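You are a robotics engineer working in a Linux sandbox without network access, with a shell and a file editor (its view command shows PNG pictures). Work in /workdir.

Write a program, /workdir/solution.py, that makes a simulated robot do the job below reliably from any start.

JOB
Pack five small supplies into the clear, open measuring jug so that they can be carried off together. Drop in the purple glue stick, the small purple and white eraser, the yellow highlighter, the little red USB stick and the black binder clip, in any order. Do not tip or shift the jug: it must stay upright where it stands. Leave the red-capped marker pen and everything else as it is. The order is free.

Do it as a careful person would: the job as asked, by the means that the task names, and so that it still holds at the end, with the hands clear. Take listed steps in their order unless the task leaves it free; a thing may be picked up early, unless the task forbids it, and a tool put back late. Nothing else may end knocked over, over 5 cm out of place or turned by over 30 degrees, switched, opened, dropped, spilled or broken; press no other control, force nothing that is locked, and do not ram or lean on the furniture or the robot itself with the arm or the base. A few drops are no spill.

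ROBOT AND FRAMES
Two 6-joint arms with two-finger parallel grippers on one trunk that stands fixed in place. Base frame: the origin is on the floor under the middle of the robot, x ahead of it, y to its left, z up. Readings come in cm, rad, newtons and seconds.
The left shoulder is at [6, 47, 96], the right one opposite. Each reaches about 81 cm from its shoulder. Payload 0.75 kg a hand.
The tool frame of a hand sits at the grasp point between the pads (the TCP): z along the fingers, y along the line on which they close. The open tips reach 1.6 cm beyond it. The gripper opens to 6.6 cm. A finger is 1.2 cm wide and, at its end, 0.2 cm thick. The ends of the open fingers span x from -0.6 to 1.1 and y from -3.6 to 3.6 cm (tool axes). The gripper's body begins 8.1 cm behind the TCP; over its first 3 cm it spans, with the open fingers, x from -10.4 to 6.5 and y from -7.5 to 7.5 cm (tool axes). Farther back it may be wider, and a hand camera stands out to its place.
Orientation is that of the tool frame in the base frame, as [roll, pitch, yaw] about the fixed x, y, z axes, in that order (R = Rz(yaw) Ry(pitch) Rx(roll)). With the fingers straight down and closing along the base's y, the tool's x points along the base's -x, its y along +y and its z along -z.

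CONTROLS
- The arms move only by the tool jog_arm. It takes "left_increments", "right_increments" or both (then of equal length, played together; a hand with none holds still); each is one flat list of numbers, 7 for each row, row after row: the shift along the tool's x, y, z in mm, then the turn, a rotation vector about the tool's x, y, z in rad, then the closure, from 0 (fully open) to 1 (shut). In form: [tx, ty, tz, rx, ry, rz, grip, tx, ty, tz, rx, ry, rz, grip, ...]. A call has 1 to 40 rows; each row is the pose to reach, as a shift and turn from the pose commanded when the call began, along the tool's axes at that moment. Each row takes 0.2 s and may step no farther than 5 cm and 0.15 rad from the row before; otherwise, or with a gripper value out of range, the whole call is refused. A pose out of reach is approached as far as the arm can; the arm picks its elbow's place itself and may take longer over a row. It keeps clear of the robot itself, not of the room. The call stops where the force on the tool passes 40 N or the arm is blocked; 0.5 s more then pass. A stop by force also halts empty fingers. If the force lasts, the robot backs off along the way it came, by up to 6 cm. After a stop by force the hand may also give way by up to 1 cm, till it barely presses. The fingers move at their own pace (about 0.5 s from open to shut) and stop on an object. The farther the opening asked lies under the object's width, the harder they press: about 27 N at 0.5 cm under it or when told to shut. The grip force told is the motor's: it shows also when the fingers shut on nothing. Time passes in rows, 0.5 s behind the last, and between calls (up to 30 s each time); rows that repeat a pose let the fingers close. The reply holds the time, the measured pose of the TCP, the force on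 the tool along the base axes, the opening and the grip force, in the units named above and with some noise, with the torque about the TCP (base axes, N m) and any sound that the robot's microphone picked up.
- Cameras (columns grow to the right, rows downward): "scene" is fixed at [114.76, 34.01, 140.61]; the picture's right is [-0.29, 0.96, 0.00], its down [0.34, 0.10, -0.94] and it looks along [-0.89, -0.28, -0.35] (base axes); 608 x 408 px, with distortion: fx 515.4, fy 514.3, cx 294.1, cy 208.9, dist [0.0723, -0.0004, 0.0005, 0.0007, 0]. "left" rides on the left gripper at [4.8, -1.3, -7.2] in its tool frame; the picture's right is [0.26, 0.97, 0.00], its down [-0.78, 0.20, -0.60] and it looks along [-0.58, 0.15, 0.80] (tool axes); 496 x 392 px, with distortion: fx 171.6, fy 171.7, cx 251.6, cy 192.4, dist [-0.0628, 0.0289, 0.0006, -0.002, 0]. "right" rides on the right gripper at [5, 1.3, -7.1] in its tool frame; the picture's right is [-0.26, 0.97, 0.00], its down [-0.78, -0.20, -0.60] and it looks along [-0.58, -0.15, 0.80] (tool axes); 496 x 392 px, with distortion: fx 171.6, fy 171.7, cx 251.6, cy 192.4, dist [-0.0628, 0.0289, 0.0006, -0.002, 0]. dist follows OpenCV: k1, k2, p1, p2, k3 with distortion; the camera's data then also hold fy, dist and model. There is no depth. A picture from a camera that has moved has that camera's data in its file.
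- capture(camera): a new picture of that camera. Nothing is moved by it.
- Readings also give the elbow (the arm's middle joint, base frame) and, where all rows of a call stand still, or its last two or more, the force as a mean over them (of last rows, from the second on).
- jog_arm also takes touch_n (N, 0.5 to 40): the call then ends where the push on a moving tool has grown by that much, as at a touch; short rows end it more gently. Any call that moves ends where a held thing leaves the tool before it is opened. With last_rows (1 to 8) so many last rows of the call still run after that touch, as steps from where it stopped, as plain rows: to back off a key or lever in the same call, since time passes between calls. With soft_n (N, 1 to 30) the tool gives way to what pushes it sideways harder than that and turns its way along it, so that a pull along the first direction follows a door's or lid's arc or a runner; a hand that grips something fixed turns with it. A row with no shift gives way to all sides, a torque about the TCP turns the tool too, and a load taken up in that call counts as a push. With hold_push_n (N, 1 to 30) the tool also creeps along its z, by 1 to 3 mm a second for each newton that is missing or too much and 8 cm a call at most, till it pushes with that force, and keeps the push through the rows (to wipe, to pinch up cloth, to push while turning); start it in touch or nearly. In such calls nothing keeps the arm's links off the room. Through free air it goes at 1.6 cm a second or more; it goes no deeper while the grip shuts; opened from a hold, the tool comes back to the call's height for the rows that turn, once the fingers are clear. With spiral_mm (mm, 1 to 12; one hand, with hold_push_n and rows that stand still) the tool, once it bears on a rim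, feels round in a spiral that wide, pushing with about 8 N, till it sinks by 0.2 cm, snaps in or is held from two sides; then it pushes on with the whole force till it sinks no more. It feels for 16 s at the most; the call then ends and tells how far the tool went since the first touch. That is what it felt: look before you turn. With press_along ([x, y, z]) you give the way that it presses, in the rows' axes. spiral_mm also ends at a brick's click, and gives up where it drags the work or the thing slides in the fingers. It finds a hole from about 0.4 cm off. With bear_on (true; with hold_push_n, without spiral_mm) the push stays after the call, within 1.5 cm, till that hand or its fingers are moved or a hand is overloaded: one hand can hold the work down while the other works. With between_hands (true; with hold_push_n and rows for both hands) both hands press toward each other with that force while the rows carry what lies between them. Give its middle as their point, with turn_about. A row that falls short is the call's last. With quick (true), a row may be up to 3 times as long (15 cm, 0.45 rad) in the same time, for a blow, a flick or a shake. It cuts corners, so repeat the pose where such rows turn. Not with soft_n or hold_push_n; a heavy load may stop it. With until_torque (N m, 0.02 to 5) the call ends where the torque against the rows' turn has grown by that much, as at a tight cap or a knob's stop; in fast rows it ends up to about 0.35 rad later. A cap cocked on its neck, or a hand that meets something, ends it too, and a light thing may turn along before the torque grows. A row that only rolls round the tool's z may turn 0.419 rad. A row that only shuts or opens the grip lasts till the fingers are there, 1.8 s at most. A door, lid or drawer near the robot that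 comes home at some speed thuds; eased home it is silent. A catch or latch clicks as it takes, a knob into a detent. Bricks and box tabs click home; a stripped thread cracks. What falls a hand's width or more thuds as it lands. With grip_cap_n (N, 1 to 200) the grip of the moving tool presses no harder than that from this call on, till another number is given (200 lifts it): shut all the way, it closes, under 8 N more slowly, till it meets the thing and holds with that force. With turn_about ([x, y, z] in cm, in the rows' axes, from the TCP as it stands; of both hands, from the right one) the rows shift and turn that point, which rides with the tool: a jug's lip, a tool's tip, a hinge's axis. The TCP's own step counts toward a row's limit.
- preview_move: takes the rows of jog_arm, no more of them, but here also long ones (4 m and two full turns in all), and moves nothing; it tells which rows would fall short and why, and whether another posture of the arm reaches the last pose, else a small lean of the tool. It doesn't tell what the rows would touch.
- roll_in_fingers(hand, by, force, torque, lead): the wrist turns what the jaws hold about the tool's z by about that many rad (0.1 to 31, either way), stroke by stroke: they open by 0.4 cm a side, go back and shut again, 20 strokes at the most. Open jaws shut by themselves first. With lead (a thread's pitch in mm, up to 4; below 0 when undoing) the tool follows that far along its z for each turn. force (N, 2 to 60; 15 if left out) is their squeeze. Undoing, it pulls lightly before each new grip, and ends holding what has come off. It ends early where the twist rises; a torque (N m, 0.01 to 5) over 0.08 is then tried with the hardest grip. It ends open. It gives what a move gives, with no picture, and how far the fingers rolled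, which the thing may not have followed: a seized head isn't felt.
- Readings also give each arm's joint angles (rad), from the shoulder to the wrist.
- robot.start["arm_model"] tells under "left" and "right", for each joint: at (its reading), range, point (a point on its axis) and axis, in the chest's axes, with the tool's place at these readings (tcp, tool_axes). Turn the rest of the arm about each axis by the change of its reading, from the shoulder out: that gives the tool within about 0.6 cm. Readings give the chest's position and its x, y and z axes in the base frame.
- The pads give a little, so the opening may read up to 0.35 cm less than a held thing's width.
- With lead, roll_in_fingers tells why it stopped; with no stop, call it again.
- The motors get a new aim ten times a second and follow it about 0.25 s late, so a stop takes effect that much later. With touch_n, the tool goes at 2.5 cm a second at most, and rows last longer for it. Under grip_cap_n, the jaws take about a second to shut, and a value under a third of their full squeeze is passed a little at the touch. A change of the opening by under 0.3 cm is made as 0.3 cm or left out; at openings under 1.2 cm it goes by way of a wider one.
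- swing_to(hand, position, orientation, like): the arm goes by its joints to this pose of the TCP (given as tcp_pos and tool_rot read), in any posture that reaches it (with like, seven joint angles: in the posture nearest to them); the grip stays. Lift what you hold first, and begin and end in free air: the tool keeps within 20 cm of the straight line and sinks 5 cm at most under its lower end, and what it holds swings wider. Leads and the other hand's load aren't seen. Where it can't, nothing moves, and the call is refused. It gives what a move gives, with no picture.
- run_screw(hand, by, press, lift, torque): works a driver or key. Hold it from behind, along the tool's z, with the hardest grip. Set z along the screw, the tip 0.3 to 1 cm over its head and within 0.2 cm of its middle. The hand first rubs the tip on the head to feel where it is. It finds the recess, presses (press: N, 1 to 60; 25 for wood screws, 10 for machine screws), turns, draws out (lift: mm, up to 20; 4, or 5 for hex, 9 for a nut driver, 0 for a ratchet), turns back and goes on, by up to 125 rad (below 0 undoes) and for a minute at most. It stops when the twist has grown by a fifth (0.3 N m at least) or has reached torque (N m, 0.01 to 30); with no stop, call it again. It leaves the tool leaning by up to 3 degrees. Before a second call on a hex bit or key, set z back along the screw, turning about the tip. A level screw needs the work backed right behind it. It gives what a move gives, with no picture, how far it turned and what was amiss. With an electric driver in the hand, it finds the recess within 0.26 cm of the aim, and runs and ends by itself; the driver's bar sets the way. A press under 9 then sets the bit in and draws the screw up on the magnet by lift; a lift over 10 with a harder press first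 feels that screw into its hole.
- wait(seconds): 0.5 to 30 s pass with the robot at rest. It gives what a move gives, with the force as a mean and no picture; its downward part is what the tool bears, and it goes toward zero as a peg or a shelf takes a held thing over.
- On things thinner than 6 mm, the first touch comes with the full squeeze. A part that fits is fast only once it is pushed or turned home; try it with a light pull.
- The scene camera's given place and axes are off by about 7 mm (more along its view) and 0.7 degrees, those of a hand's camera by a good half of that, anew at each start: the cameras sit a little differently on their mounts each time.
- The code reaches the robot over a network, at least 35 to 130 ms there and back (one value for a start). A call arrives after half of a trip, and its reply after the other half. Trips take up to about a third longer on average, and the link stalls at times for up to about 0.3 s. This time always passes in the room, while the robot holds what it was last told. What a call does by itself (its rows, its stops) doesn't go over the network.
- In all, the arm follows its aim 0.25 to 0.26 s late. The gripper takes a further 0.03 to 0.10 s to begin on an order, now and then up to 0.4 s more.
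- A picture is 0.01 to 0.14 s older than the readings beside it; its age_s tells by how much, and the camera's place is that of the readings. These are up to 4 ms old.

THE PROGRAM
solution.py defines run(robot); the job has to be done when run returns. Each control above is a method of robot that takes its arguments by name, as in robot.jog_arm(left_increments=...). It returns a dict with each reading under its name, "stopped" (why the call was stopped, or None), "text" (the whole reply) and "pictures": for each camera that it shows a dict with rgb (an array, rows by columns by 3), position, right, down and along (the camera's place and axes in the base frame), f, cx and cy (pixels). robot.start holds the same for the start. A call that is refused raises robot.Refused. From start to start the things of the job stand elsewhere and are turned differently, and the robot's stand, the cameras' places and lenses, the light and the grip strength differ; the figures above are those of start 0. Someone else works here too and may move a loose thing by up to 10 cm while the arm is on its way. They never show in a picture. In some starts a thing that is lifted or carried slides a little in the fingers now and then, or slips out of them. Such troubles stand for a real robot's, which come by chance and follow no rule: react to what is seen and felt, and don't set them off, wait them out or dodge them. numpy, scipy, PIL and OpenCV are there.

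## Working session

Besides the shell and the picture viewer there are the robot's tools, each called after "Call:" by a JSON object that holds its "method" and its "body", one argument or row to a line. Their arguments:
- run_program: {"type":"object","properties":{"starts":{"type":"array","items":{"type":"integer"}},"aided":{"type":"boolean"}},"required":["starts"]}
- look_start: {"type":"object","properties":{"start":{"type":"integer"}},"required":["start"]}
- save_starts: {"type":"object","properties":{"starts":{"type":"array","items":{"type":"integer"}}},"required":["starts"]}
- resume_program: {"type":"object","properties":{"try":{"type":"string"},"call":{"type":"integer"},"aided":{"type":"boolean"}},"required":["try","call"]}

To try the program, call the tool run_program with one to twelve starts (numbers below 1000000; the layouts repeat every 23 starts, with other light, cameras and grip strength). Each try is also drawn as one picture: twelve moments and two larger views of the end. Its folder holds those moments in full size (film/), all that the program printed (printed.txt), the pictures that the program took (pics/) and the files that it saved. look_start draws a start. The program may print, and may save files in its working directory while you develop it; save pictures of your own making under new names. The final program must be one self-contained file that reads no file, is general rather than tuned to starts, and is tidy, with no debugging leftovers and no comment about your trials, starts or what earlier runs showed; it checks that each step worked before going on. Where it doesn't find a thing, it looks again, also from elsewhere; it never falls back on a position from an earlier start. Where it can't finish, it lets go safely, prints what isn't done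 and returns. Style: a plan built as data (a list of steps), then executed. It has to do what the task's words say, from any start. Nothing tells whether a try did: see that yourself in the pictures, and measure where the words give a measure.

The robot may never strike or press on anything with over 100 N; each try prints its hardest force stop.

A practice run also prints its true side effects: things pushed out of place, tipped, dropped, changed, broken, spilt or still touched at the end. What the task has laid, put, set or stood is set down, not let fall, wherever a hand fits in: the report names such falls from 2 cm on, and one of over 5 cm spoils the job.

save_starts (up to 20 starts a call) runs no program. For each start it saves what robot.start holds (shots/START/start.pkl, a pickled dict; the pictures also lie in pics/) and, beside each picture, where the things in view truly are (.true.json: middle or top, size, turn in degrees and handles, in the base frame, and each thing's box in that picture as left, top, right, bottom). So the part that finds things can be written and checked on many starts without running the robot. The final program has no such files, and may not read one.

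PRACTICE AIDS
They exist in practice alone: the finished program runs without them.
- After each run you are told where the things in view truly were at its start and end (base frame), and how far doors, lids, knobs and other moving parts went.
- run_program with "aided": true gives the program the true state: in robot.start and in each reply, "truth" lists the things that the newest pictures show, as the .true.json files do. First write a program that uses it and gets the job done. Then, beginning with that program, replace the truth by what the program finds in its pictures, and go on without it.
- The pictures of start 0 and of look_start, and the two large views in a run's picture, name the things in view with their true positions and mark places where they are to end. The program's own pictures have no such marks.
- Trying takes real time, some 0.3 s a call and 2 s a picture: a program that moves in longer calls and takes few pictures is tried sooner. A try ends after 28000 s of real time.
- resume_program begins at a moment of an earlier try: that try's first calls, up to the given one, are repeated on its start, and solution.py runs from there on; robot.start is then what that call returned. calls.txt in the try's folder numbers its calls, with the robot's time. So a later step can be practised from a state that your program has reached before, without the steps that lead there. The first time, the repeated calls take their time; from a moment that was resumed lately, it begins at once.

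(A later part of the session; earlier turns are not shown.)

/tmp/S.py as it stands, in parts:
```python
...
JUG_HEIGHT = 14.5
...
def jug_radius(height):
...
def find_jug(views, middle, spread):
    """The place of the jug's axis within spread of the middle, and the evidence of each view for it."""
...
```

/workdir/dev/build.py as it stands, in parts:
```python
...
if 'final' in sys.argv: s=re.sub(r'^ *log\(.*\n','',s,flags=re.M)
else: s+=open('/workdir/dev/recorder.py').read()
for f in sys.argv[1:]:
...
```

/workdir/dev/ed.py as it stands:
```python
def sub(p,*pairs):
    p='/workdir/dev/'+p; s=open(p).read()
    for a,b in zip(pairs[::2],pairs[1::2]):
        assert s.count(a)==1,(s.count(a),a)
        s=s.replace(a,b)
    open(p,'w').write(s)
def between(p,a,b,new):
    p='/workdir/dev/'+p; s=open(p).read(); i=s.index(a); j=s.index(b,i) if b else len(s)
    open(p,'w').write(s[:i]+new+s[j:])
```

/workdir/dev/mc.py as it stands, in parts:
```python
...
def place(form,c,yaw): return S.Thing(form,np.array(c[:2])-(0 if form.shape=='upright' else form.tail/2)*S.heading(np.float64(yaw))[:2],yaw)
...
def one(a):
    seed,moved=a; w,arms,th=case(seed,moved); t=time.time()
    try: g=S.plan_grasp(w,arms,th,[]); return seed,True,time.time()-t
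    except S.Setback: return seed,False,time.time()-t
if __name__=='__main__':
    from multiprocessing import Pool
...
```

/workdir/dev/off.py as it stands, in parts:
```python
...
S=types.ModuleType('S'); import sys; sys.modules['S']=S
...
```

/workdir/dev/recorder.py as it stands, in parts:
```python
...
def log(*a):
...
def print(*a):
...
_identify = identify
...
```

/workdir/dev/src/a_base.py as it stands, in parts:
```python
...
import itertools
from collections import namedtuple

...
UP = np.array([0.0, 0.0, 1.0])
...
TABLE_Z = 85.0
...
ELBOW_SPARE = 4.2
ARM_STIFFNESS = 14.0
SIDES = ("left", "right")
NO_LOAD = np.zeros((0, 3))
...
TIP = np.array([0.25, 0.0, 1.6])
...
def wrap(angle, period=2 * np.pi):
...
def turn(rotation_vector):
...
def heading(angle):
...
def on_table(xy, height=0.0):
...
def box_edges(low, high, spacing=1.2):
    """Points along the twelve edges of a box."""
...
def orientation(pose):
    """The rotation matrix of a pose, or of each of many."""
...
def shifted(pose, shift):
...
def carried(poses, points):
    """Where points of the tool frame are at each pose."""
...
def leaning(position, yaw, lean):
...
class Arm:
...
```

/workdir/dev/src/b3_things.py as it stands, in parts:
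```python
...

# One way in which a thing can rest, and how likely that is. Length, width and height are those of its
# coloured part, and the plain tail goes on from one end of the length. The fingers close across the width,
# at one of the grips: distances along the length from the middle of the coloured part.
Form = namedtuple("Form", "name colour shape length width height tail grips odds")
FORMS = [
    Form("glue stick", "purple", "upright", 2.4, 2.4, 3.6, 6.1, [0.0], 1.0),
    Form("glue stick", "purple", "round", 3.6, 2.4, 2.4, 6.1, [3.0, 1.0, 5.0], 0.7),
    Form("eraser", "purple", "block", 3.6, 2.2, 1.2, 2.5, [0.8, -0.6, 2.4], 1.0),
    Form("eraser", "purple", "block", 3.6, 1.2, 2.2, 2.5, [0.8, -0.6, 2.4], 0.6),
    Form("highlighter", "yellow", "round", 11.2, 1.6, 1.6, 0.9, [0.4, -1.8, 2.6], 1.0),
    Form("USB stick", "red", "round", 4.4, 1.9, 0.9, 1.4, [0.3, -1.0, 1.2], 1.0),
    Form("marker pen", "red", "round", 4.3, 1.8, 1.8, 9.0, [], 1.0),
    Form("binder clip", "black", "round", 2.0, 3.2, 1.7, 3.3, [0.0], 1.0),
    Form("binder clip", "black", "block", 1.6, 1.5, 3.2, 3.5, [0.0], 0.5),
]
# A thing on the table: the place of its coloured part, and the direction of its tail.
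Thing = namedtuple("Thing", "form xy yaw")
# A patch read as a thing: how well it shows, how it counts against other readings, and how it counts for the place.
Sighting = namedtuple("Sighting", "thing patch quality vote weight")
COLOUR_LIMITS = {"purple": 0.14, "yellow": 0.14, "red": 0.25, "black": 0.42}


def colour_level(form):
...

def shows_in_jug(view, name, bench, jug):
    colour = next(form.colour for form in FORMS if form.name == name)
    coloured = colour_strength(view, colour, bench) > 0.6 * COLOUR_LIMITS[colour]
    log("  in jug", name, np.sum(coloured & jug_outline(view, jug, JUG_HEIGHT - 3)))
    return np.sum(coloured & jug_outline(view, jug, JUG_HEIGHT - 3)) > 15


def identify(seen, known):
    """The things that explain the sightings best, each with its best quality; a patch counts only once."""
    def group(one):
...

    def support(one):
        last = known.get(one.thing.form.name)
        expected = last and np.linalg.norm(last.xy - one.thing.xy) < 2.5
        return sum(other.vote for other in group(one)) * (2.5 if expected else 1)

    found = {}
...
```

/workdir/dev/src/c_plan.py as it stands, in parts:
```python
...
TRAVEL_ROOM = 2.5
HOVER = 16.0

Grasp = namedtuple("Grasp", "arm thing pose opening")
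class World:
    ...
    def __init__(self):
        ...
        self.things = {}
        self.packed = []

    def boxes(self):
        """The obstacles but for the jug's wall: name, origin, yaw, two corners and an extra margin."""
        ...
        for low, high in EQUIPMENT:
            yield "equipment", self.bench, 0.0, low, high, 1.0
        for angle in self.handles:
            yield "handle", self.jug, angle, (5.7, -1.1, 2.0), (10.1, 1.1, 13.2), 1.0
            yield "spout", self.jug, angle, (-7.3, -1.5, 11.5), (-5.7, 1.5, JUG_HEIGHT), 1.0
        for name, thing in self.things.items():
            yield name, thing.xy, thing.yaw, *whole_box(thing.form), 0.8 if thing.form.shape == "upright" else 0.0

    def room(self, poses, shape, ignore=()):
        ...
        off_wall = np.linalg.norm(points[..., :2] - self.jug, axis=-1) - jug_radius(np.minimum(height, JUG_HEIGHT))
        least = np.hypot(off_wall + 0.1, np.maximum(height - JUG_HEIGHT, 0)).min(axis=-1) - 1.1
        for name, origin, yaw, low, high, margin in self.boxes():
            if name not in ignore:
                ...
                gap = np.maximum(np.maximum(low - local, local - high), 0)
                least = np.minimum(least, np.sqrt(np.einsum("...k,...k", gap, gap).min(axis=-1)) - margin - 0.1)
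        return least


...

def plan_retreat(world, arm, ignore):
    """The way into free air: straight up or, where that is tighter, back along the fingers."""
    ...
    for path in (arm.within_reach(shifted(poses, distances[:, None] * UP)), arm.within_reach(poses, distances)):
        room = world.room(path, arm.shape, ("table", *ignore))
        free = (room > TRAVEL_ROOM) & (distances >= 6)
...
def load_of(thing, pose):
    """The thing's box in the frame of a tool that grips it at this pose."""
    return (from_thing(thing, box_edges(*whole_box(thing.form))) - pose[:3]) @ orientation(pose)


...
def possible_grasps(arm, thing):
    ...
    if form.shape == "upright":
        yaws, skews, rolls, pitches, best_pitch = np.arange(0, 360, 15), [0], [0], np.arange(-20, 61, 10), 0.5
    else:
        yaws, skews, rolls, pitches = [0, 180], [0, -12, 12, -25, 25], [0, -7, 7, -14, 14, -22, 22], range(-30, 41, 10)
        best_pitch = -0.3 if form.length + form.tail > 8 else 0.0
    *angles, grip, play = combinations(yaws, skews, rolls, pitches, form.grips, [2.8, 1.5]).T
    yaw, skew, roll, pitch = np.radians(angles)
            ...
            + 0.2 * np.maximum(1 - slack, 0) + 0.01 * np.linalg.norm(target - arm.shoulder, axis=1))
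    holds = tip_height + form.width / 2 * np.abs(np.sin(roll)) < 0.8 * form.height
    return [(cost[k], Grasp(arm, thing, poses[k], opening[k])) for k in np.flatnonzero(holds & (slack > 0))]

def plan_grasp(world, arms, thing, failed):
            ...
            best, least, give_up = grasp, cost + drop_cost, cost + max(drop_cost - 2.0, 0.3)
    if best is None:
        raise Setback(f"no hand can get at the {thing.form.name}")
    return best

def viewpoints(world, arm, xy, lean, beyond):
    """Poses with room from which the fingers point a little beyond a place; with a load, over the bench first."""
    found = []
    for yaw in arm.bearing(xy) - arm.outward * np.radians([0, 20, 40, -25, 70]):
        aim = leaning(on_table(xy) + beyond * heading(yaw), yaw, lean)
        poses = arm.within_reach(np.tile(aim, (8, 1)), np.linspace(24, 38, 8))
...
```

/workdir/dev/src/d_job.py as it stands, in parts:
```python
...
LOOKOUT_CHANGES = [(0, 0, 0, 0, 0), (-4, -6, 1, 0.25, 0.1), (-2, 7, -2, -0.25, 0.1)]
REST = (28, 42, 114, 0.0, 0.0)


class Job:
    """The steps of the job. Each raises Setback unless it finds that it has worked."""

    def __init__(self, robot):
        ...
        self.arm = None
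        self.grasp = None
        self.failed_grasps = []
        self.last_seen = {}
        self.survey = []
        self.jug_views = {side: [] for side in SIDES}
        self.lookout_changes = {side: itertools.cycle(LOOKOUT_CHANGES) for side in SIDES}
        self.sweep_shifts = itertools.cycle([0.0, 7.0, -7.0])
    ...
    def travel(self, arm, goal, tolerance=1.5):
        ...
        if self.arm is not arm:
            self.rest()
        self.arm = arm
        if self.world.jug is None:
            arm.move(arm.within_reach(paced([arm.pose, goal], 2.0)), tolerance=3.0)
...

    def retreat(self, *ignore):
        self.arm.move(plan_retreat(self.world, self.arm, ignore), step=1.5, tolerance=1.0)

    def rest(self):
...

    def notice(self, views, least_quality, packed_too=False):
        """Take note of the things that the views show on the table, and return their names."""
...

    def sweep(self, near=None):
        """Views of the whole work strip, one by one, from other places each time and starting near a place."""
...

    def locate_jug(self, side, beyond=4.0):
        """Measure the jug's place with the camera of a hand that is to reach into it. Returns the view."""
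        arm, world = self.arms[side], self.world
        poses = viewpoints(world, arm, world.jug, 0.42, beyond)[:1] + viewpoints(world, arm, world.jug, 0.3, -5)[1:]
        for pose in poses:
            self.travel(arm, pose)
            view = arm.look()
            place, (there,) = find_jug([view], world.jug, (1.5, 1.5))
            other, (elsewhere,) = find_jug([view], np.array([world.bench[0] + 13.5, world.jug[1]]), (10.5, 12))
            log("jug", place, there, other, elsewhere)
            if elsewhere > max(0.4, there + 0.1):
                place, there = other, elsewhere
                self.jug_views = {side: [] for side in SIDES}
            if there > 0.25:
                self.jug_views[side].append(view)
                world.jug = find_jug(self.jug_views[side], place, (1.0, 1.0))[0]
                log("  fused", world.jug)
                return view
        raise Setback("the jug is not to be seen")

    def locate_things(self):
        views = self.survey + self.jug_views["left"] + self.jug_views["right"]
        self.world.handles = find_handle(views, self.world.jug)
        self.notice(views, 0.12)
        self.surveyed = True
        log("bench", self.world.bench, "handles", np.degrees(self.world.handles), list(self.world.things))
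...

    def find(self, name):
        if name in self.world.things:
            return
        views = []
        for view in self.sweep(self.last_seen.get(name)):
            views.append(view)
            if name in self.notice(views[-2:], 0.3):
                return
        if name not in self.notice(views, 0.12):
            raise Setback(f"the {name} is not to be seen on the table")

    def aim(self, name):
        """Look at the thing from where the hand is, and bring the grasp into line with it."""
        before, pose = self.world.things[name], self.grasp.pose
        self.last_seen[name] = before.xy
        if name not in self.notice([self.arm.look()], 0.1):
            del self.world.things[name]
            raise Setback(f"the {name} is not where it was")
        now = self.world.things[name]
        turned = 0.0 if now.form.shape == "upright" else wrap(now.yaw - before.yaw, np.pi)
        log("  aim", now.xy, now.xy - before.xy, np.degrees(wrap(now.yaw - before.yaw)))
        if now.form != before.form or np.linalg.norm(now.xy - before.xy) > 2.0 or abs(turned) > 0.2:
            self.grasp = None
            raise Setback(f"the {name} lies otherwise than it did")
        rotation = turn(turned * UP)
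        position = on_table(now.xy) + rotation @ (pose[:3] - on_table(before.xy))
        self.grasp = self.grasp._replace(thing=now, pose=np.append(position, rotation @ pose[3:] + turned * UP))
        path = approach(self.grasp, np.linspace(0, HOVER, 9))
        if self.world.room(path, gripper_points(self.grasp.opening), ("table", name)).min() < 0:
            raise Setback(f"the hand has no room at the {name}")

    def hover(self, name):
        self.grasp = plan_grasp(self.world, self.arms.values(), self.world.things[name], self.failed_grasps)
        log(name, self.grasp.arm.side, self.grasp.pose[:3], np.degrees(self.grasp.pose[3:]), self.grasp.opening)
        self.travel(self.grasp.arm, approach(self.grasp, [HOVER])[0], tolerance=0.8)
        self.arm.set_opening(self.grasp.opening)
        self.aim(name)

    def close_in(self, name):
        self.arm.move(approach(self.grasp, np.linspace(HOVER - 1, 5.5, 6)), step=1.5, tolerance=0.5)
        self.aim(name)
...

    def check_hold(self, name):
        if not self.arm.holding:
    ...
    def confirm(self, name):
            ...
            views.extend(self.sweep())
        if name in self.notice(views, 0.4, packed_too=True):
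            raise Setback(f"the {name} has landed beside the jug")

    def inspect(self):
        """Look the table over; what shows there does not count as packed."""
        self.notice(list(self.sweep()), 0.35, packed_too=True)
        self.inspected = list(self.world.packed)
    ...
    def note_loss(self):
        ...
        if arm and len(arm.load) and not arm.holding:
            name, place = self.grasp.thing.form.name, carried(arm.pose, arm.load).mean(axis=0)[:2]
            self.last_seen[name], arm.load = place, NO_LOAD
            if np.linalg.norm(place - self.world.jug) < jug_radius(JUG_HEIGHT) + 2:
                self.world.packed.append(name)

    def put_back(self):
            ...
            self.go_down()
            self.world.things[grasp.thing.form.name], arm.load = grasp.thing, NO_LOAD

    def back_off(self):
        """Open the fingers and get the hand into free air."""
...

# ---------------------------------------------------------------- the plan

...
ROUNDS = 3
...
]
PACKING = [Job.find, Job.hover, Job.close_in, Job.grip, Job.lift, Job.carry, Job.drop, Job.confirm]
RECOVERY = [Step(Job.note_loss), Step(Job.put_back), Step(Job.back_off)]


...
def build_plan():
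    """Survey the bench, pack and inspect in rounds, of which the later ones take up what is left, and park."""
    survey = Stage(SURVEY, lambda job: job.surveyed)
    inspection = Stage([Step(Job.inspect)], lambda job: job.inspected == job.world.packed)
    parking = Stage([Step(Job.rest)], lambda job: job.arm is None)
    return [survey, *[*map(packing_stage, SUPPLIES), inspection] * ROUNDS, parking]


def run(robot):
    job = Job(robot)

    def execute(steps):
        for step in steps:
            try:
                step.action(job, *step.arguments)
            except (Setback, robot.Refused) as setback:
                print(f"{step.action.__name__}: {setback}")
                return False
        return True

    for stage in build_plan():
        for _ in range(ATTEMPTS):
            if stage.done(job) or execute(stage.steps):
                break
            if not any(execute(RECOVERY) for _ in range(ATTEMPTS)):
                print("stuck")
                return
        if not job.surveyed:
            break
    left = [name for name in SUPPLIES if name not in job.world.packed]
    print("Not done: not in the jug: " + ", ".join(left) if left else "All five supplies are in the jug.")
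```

```bash
cd /workdir/dev && python - <<'E'
from ed import *
between('src/b3_things.py','# One way in which','# A thing on the table','''# One way in which a thing can rest, and how likely that is. Length, width and height are those of its
# coloured part, and the plain tail goes on from one end of the length. The fingers close across the width,
# at one of the grips (distances along the length from the middle of the coloured part), with their tips
# no higher over the table than the ledge.
Form = namedtuple("Form", "name colour shape length width height tail grips ledge odds")
FORMS = [
    Form("glue stick", "purple", "upright", 2.4, 2.4, 3.6, 6.1, [0.0], 7.0, 1.0),
    Form("glue stick", "purple", "round", 3.6, 2.4, 2.4, 6.1, [3.0, 1.0, 5.0], 1.7, 0.7),
    Form("eraser", "purple", "block", 3.6, 2.2, 1.2, 2.5, [0.8, -0.6, 2.4], 0.95, 1.0),
    Form("eraser", "purple", "block", 3.6, 1.2, 2.2, 2.5, [0.8, -0.6, 2.4], 1.5, 0.6),
    Form("highlighter", "yellow", "round", 11.2, 1.6, 1.6, 0.9, [0.4, -1.8, 2.6], 1.25, 1.0),
    Form("USB stick", "red", "round", 4.4, 1.9, 0.9, 1.4, [0.3, -1.0, 1.2], 0.75, 1.0),
    Form("marker pen", "red", "round", 4.3, 1.8, 1.8, 9.0, [], 0.0, 1.0),
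    Form("binder clip", "black", "round", 2.0, 3.2, 1.7, 3.3, [-0.3], 0.95, 1.0),
    Form("binder clip", "black", "block", 1.6, 1.5, 3.2, 3.5, [-0.3], 1.5, 0.5),
]
''')
sub('src/b3_things.py','def identify(seen, known):','def identify(seen, known, packed):',
'''        last = known.get(one.thing.form.name)
        expected = last and np.linalg.norm(last.xy - one.thing.xy) < 2.5
        return sum(other.vote for other in group(one)) * (2.5 if expected else 1)
''','''        name = one.thing.form.name
        odds = 2.5 if in_place(one.thing, known) else 0.5 if name in known else 0.3 if name in packed else 1.0
        return odds * sum(other.vote for other in group(one))
''',
'def shows_in_jug(','''def in_place(thing, known, tolerance=2.5):
    return thing.form.name in known and np.linalg.norm(known[thing.form.name].xy - thing.xy) < tolerance


def shows_in_jug(''',
'''> 0.6 * COLOUR_LIMITS[colour]
''','''> JUG_COLOUR_LIMITS[colour]
''',
'''"black": 0.42}
''','''"black": 0.42}
JUG_COLOUR_LIMITS = {"purple": 0.09, "yellow": 0.09, "red": 0.15, "black": 0.58}
''')
sub('recorder.py','def identify(seen, known):\n    f = _identify(seen, known)','def identify(*a):\n    f = _identify(*a)')
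sub('src/c_plan.py',
'''        self.packed = []
''','''        self.packed = []
        self.margin = MARGIN
''',
'HOVER = 16.0\n','MARGIN = 1.0\nHOVER = 16.0\n',
'self.bench, 0.0, low, high, 1.0','self.bench, 0.0, low, high, self.margin',
'(10.1, 1.1, 13.2), 1.0','(10.1, 1.1, 13.2), self.margin',
'(-5.7, 1.5, JUG_HEIGHT), 1.0','(-5.7, 1.5, JUG_HEIGHT), self.margin',
'''0.8 if thing.form.shape == "upright" else 0.0''','''0.8 * self.margin * (thing.form.shape == "upright")''',
'''0)).min(axis=-1) - 1.1
''','''0)).min(axis=-1) - self.margin
''',
'''.min(axis=-1)) - margin - 0.1)
        return least
''','''.min(axis=-1)) - margin)
        return least - 0.1
''',
'''    """The thing's box in the frame of a tool that grips it at this pose."""
    return (from_thing(thing, box_edges(*whole_box(thing.form))) - pose[:3]) @ orientation(pose)
''','''    """The thing's box in the frame of a tool that has closed on it at this pose, which turns it square."""
    rotation, tip = orientation(pose), carried(pose, TIP[None])
    skew = wrap(np.arctan2(-rotation[0, 1], rotation[1, 1]) - thing.yaw, np.pi)
    box = from_thing(thing, box_edges(*whole_box(thing.form)))
    pivot = on_table(thing.xy) if thing.form.shape == "upright" else tip
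    load = ((box - pivot) @ turn(skew * UP).T + pivot - pose[:3]) @ rotation
    return load - [0, load[:, 1].mean(), 0]
''',
'''        yaws, skews, rolls, pitches, best_pitch = np.arange(0, 360, 15), [0], [0], np.arange(-20, 61, 10), 0.5
    else:
        yaws, skews, rolls, pitches = [0, 180], [0, -12, 12, -25, 25], [0, -7, 7, -14, 14, -22, 22], range(-30, 41, 10)
        best_pitch = -0.3 if form.length + form.tail > 8 else 0.0
''','''        yaws, skews, rolls = range(0, 360, 15), [0], [0]
        pitches, best_pitch = range(-20, 71, 10), 0.5
    else:
        yaws, skews, rolls = [0, 180], range(-36, 37, 12), range(-21, 22, 7)
        pitches, best_pitch = range(-40, 41, 10), -0.3 if form.length + form.tail > 8 else 0.0
''',
'''    holds = tip_height + form.width / 2 * np.abs(np.sin(roll)) < 0.8 * form.height
''','''    holds = tip_height + form.width / 2 * np.abs(np.sin(roll)) < form.ledge
''',
'''    """Poses with room from which the fingers point a little beyond a place; with a load, over the bench first."""
    found = []
''','''    """Poses with room from which the fingers point beyond a place; with a load, beside it and over the bench."""
    found, aside = [], 7.0 * arm.outward if len(arm.load) else 0.0
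''',
'leaning(on_table(xy) + beyond * heading(yaw), yaw, lean)','leaning(on_table(xy) + beyond * heading(yaw) + aside * heading(yaw + np.pi / 2), yaw, lean)')
between('src/d_job.py','    def notice(','    def sweep(','''    def notice(self, views, least_quality=0.3, packed_too=False):
        """Take note of the things that show well enough on the table. Returns all that may be showing."""
        world = self.world
        forms = [form for form in FORMS if packed_too or form.name not in world.packed]
        seen = [one for view in views for one in sightings(view, forms, world.bench, world.jug)]
        found = identify(seen, world.things, world.packed)
        for name, (thing, quality) in found.items():
            if quality > (FAIR_SIGHT if in_place(thing, world.things) else least_quality):
                world.things[name] = thing
        world.packed = [name for name in world.packed if name not in world.things]
        return found

    def forget(self, name):
        if name in self.world.things:
            self.last_seen[name] = self.world.things.pop(name).xy

''')
between('src/d_job.py','    def locate_jug(','    def locate_things(','''    def locate_jug(self, side, beyond=4.0):
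        """Measure the jug's place with the camera of a hand that is to reach into it. Returns the view."""
        arm, world, views = self.arms[side], self.world, []
        poses = viewpoints(world, arm, world.jug, 0.42, beyond)[:1] + viewpoints(world, arm, world.jug, 0.3, -5)[1:]
        for pose in poses:
            self.travel(arm, pose)
            views.append(arm.look())
            _, there = find_jug(views, world.jug, (1.5, 1.5))
            other, elsewhere = find_jug(views, np.array([world.bench[0] + 13.5, world.jug[1]]), (10.5, 12))
            log("jug", _, there, other, elsewhere)
            if len(views) > 1 and elsewhere.mean() > max(0.38, there.mean() + 0.15):
                world.jug, self.jug_views, self.jug_places = other, {side: [] for side in SIDES}, {}
            elif there[-1] < max(0.25, elsewhere[-1] - 0.1):
                continue
            self.jug_views[side].append(views[-1])
            world.jug = self.jug_places[side] = find_jug(self.jug_views[side][-4:], world.jug, (2.0, 2.0))[0]
            log("  fused", world.jug)
            return views[-1]
        raise Setback("the jug is not to be seen")

''')
between('src/d_job.py','    def find(','    def check_hold(','''    def find(self, name):
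        things, views = self.world.things, []
        for view in self.sweep(self.last_seen.get(name)) if name not in things else ():
            views.append(view)
            self.notice(views[-2:])
            if name in things:
                return
        self.notice(views, 0.15)
        if name not in things:
            raise Setback(f"the {name} is not to be seen on the table")

    def aim(self, name, from_close):
        """Look at the thing from where the hand is, and bring the grasp into line with it."""
        _, before, pose, opening = self.grasp
        now, quality = self.notice([self.arm.look()]).get(name, (None, 0.0))
        if now is None or np.linalg.norm(now.xy - before.xy) > 2.0:
            raise Setback(f"the {name} is not where it was")
        if quality <= FAIR_SIGHT:
            if from_close:
                return
            raise Setback(f"the {name} does not show well from here")
        turned = 0.0 if now.form.shape == "upright" else wrap(now.yaw - before.yaw, np.pi)
        log("  aim", now.xy, now.xy - before.xy, np.degrees(wrap(now.yaw - before.yaw)))
        if now.form != before.form or abs(turned) > 0.3:
            raise Setback(f"the {name} lies otherwise than it did")
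        rotation = turn(turned * UP)
        position = on_table(now.xy) + rotation @ (pose[:3] - on_table(before.xy))
        self.grasp = self.grasp._replace(thing=now, pose=np.append(position, rotation @ pose[3:] + turned * UP))
        path = approach(self.grasp, np.linspace(0, HOVER, 9))
        if self.world.room(path, gripper_points(opening), ("table", name)).min() < 0:
            raise Setback(f"the hand has no room at the {name}")

    def choose_grasp(self, name):
        """Each time that a thing proves hard to get at, the hand may go nearer to the obstacles."""
        self.target = name
        self.world.margin = max(MARGIN - 0.2 * max(self.tries[name] - 1, 0), 0.25)
        self.tries[name] += 1
        self.grasp = plan_grasp(self.world, self.arms.values(), self.world.things[name], self.failed_grasps)
        log(name, self.grasp.arm.side, self.grasp.pose[:3], np.degrees(self.grasp.pose[3:]), self.grasp.opening)

    def hover(self, name):
        self.travel(self.grasp.arm, approach(self.grasp, [HOVER])[0], tolerance=0.8)
        self.arm.set_opening(self.grasp.opening)
        self.aim(name, from_close=False)

    def close_in(self, name):
        self.arm.move(approach(self.grasp, np.linspace(HOVER - 1, 5.5, 6)), step=1.5, tolerance=0.5)
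        self.aim(name, from_close=True)

    def go_down(self):
        """Go the last bit of the way to the grasp; beside a thing that lies, until the tips are on the table."""
        arm, thing, pose, _ = self.grasp
        if thing.form.shape == "upright":
            arm.move(approach(self.grasp, [4.5]), step=1.0, tolerance=0.3)
            arm.move(approach(self.grasp, [3, 1.5, 0]), step=0.7, tolerance=0.3)
            return
        arm.move(approach(self.grasp, [4, 2.6]), step=0.8, tolerance=0.25)
        for _ in range(3):
            arm.follow([drawn_back(pose, min(arm.pose[2] - pose[2], 0.3)), shifted(pose, -0.5 * UP)], step=0.4)
            log("  touch", arm.pose[2] - pose[2], arm.reading[arm.side + "_ft_force"], bool(arm.reading["stopped"]))
            if arm.reading["stopped"] or arm.push > TOUCH or arm.pose[2] < pose[2] + 0.1:
                break
        if arm.push > TOUCH + 2:
            arm.follow(shifted(arm.pose, (arm.push - TOUCH) / ARM_STIFFNESS * UP))
        if arm.pose[2] > pose[2] + 0.9:
            raise Setback("the fingers met something above the table")

    def grip(self, name):
        arm = self.arm
        self.go_down()
        arm.set_opening(0.0)
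        log("  grip", arm.pose[:3] - self.grasp.pose[:3], np.degrees(arm.pose[3:] - self.grasp.pose[3:]), arm.width, arm.push)
        if not any(abs(arm.width + 0.1 - form.width) < 0.55 for form in FORMS if form.name == name):
            raise Setback(f"the fingers did not get the {name}")
        arm.load = load_of(self.grasp.thing, arm.pose)
        self.forget(name)

''')
between('src/d_job.py','    def back_off(','# ---------------------------------------------------------------- the plan','''    def put_down(self):
        """Lower a thing that is still held straight down, as far as there is room."""
        arm = self.arm
        if arm and len(arm.load):
            path = shifted(np.tile(arm.pose, (80, 1)), -0.5 * np.arange(80)[:, None] * UP)
            arm.follow(path[np.argmin(self.world.room(path, arm.shape) > 0)], step=0.8)
            arm.load = NO_LOAD

    def back_off(self):
        """Open the fingers, get the hand into free air, and trust no more where the thing was."""
        arm, grasp = self.arm, self.grasp
        if grasp:
            self.failed_grasps.append(grasp)
            grasp.arm.set_opening(grasp.opening)
            self.grasp = None
        self.forget(self.target)
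        if arm and self.surveyed:
            self.retreat()


''')
sub('src/d_job.py',
'''REST = (28, 42, 114, 0.0, 0.0)
''','''REST = (28, 42, 114, 0.0, 0.0)
FAIR_SIGHT = 0.17
# The upward force (N) that is more than the friction of a sinking arm.
TOUCH = 10.0
''',
'''        self.grasp = None
        self.failed_grasps = []
''','''        self.target = None
        self.tries = Counter()
        self.grasp = None
        self.failed_grasps = []
''',
'''        self.lookout_changes =''','''        self.jug_places = {}
        self.lookout_changes =''',
'''            self.rest()
        self.arm = arm
''','''            self.rest()
            self.arm, self.world.jug = arm, self.jug_places.get(arm.side, self.world.jug)
''',
'''    def retreat(self, *ignore):
        self.arm.move(plan_retreat(self.world, self.arm, ignore), step=1.5, tolerance=1.0)
''','''    def retreat(self):
        arm = self.arm
        if self.world.room(arm.pose, arm.shape) < TRAVEL_ROOM or arm.pose[2] < TABLE_Z + 12:
            arm.move(plan_retreat(self.world, arm), step=1.5, tolerance=1.0)
''',
'self.notice(views, 0.12)\n        self.surveyed','self.notice(views, 0.25)\n        self.surveyed',
'''        if name in self.notice(views, 0.4, packed_too=True):
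''','''        self.notice(views, 0.4, packed_too=True)
        if name not in self.world.packed:
''',
'self.notice(list(self.sweep()), 0.35, packed_too=True)','self.notice(list(self.sweep()), packed_too=True)',
'''            self.world.things[grasp.thing.form.name], arm.load = grasp.thing, NO_LOAD
''','''            arm.load = NO_LOAD
''',
'''            name, place = self.grasp.thing.form.name, carried(arm.pose, arm.load).mean(axis=0)[:2]
            self.last_seen[name], arm.load = place, NO_LOAD
''','''            place = carried(arm.pose, arm.load).mean(axis=0)[:2]
            self.last_seen[self.target], arm.load = place, NO_LOAD
''',
'''< jug_radius(JUG_HEIGHT) + 2:
                self.world.packed.append(name)''','''< jug_radius(JUG_HEIGHT) + 2:
                self.world.packed.append(self.target)''',
'PACKING = [Job.find, Job.hover,','PACKING = [Job.find, Job.choose_grasp, Job.hover,',
'''RECOVERY = [Step(Job.note_loss), Step(Job.put_back), Step(Job.back_off)]
''','''RECOVERIES = [[Step(Job.note_loss), Step(unload), Step(Job.back_off)]
              for unload in (Job.put_back, Job.put_back, Job.put_down, Job.put_down)]
''')
between('src/d_job.py','def run(robot):',None,'''def run(robot):
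    job = Job(robot)

    def execute(steps):
        for step in steps:
            try:
                step.action(job, *step.arguments)
            except (Setback, robot.Refused) as setback:
                print(f"{step.action.__name__}: {setback}")
                return False
        return True

    def work_on(stage):
        """Try a stage until it is done, recovering in between. Returns whether the job can go on."""
        for _ in range(ATTEMPTS):
            if stage.done(job) or execute(stage.steps):
                break
            if not any(execute(recovery) for recovery in RECOVERIES):
                return False
        return job.surveyed

    for stage in build_plan():
        if not work_on(stage):
            break
    if not any(execute(parking) for parking in PARKINGS):
        print("Not done: one hand is not back at its resting place.")
    missing = [name for name in SUPPLIES if name not in job.world.packed]
    print("Not done: still to pack: " + ", ".join(missing) if missing else "All five supplies are in the jug.")
''')
sub('src/d_job.py','''    """Survey the bench, pack and inspect in rounds, of which the later ones take up what is left, and park."""''','''    """Survey the bench, then pack and inspect in rounds, of which the later ones take up what is left."""''',
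'''    parking = Stage([Step(Job.rest)], lambda job: job.arm is None)
''','',' * ROUNDS, parking]',' * ROUNDS]',
'''Job.put_down, Job.put_down)]
''','''Job.put_down, Job.put_down)]
PARKINGS = [[Step(Job.rest)], [Step(Job.back_off), Step(Job.rest)]]
''')
sub('src/c_plan.py','def plan_retreat(world, arm, ignore):','def plan_retreat(world, arm):','("table", *ignore)','("table",)')
sub('src/a_base.py','import namedtuple','import Counter, namedtuple','ARM_STIFFNESS = 14.0','ARM_STIFFNESS = 10.0')
E
OMP_NUM_THREADS=1 python mc.py 300; python build.py
```

```text
moved 0 infeasible 0 of 300 time [0.2 0.6 1.5]
moved 1 infeasible 5 of 300 time [0.2 0.7 1.7]
   72 glue stick [17.7 61. ] x 48 6 3.7 spout from jug [10. -4.]
   125 highlighter [17.9 62.5] x 48 -120 0.5 jug from jug [ 6.1 -1.5]
   147 eraser [30.8 34.9] x 66 -172 1.5 equipment from jug [19.1 23.6]
   208 eraser [23.5 55.2] x 53 -145 1.9 jug from jug [10.   4.6]
   243 highlighter [23.2 60.2] x 58 62 0.6 equipment from jug [14.3 -2.1]
1360 lines
```

```bash
cd /workdir/dev && python - <<'E'
from ed import *
sub('src/d_job.py','''            if quality > (FAIR_SIGHT if in_place(thing, world.things) else least_quality):
''','''            unexpected = name in world.things or name in world.packed
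            if quality > (FAIR_SIGHT if in_place(thing, world.things) else CLEAR_SIGHT if unexpected else least_quality):
''',
'FAIR_SIGHT = 0.17\n','FAIR_SIGHT, GOOD_SIGHT, CLEAR_SIGHT = 0.17, 0.27, 0.35\n',
'least_quality=0.3,','least_quality=GOOD_SIGHT,','self.notice(views, 0.25)','self.notice(views)','self.notice(views, 0.15)','self.notice(views, FAIR_SIGHT)','self.notice(views, 0.4, packed_too=True)','self.notice(views, packed_too=True)',
'''        self.world.margin = max(MARGIN - 0.2 * max(self.tries[name] - 1, 0), 0.25)
        self.tries[name] += 1
        self.grasp = plan_grasp(self.world, self.arms.values(), self.world.things[name], self.failed_grasps)
        log(name, self.grasp.arm.side, self.grasp.pose[:3], np.degrees(self.grasp.pose[3:]), self.grasp.opening)
''','''        self.tries[name] += 1
        for margin in MARGINS[:self.tries[name]]:
            self.world.margin = margin
            self.grasp = plan_grasp(self.world, self.arms.values(), self.world.things[name], self.failed_grasps)
            if self.grasp:
                log(name, self.grasp.arm.side, self.grasp.pose[:3], np.degrees(self.grasp.pose[3:]), self.grasp.opening, margin)
                return
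        raise Setback(f"no hand can get at the {name}")
''',
'''            arm.move(plan_retreat(self.world, arm), step=1.5, tolerance=1.0)
''','''            arm.move(plan_retreat(self.world, arm), step=1.5, tolerance=1.0)
        self.world.margin = MARGINS[0]
''')
sub('src/c_plan.py','MARGIN = 1.0\n','# How far the hands keep from obstacles: as a rule, and for things that prove hard to get at.\nMARGINS = [1.0, 0.8, 0.6, 0.45, 0.3, 0.15]\n','self.margin = MARGIN\n','self.margin = MARGINS[0]\n',
'''    if best is None:
        raise Setback(f"no hand can get at the {thing.form.name}")
''','')
sub('mc.py','''    try: g=S.plan_grasp(w,arms,th,[]); return seed,True,time.time()-t
    except S.Setback: return seed,False,time.time()-t
''','''    for w.margin in S.MARGINS[::5]:
        if S.plan_grasp(w,arms,th,[]): return seed,True,time.time()-t
    return seed,False,time.time()-t
''')
E
python build.py
```

```text
1365 lines
```

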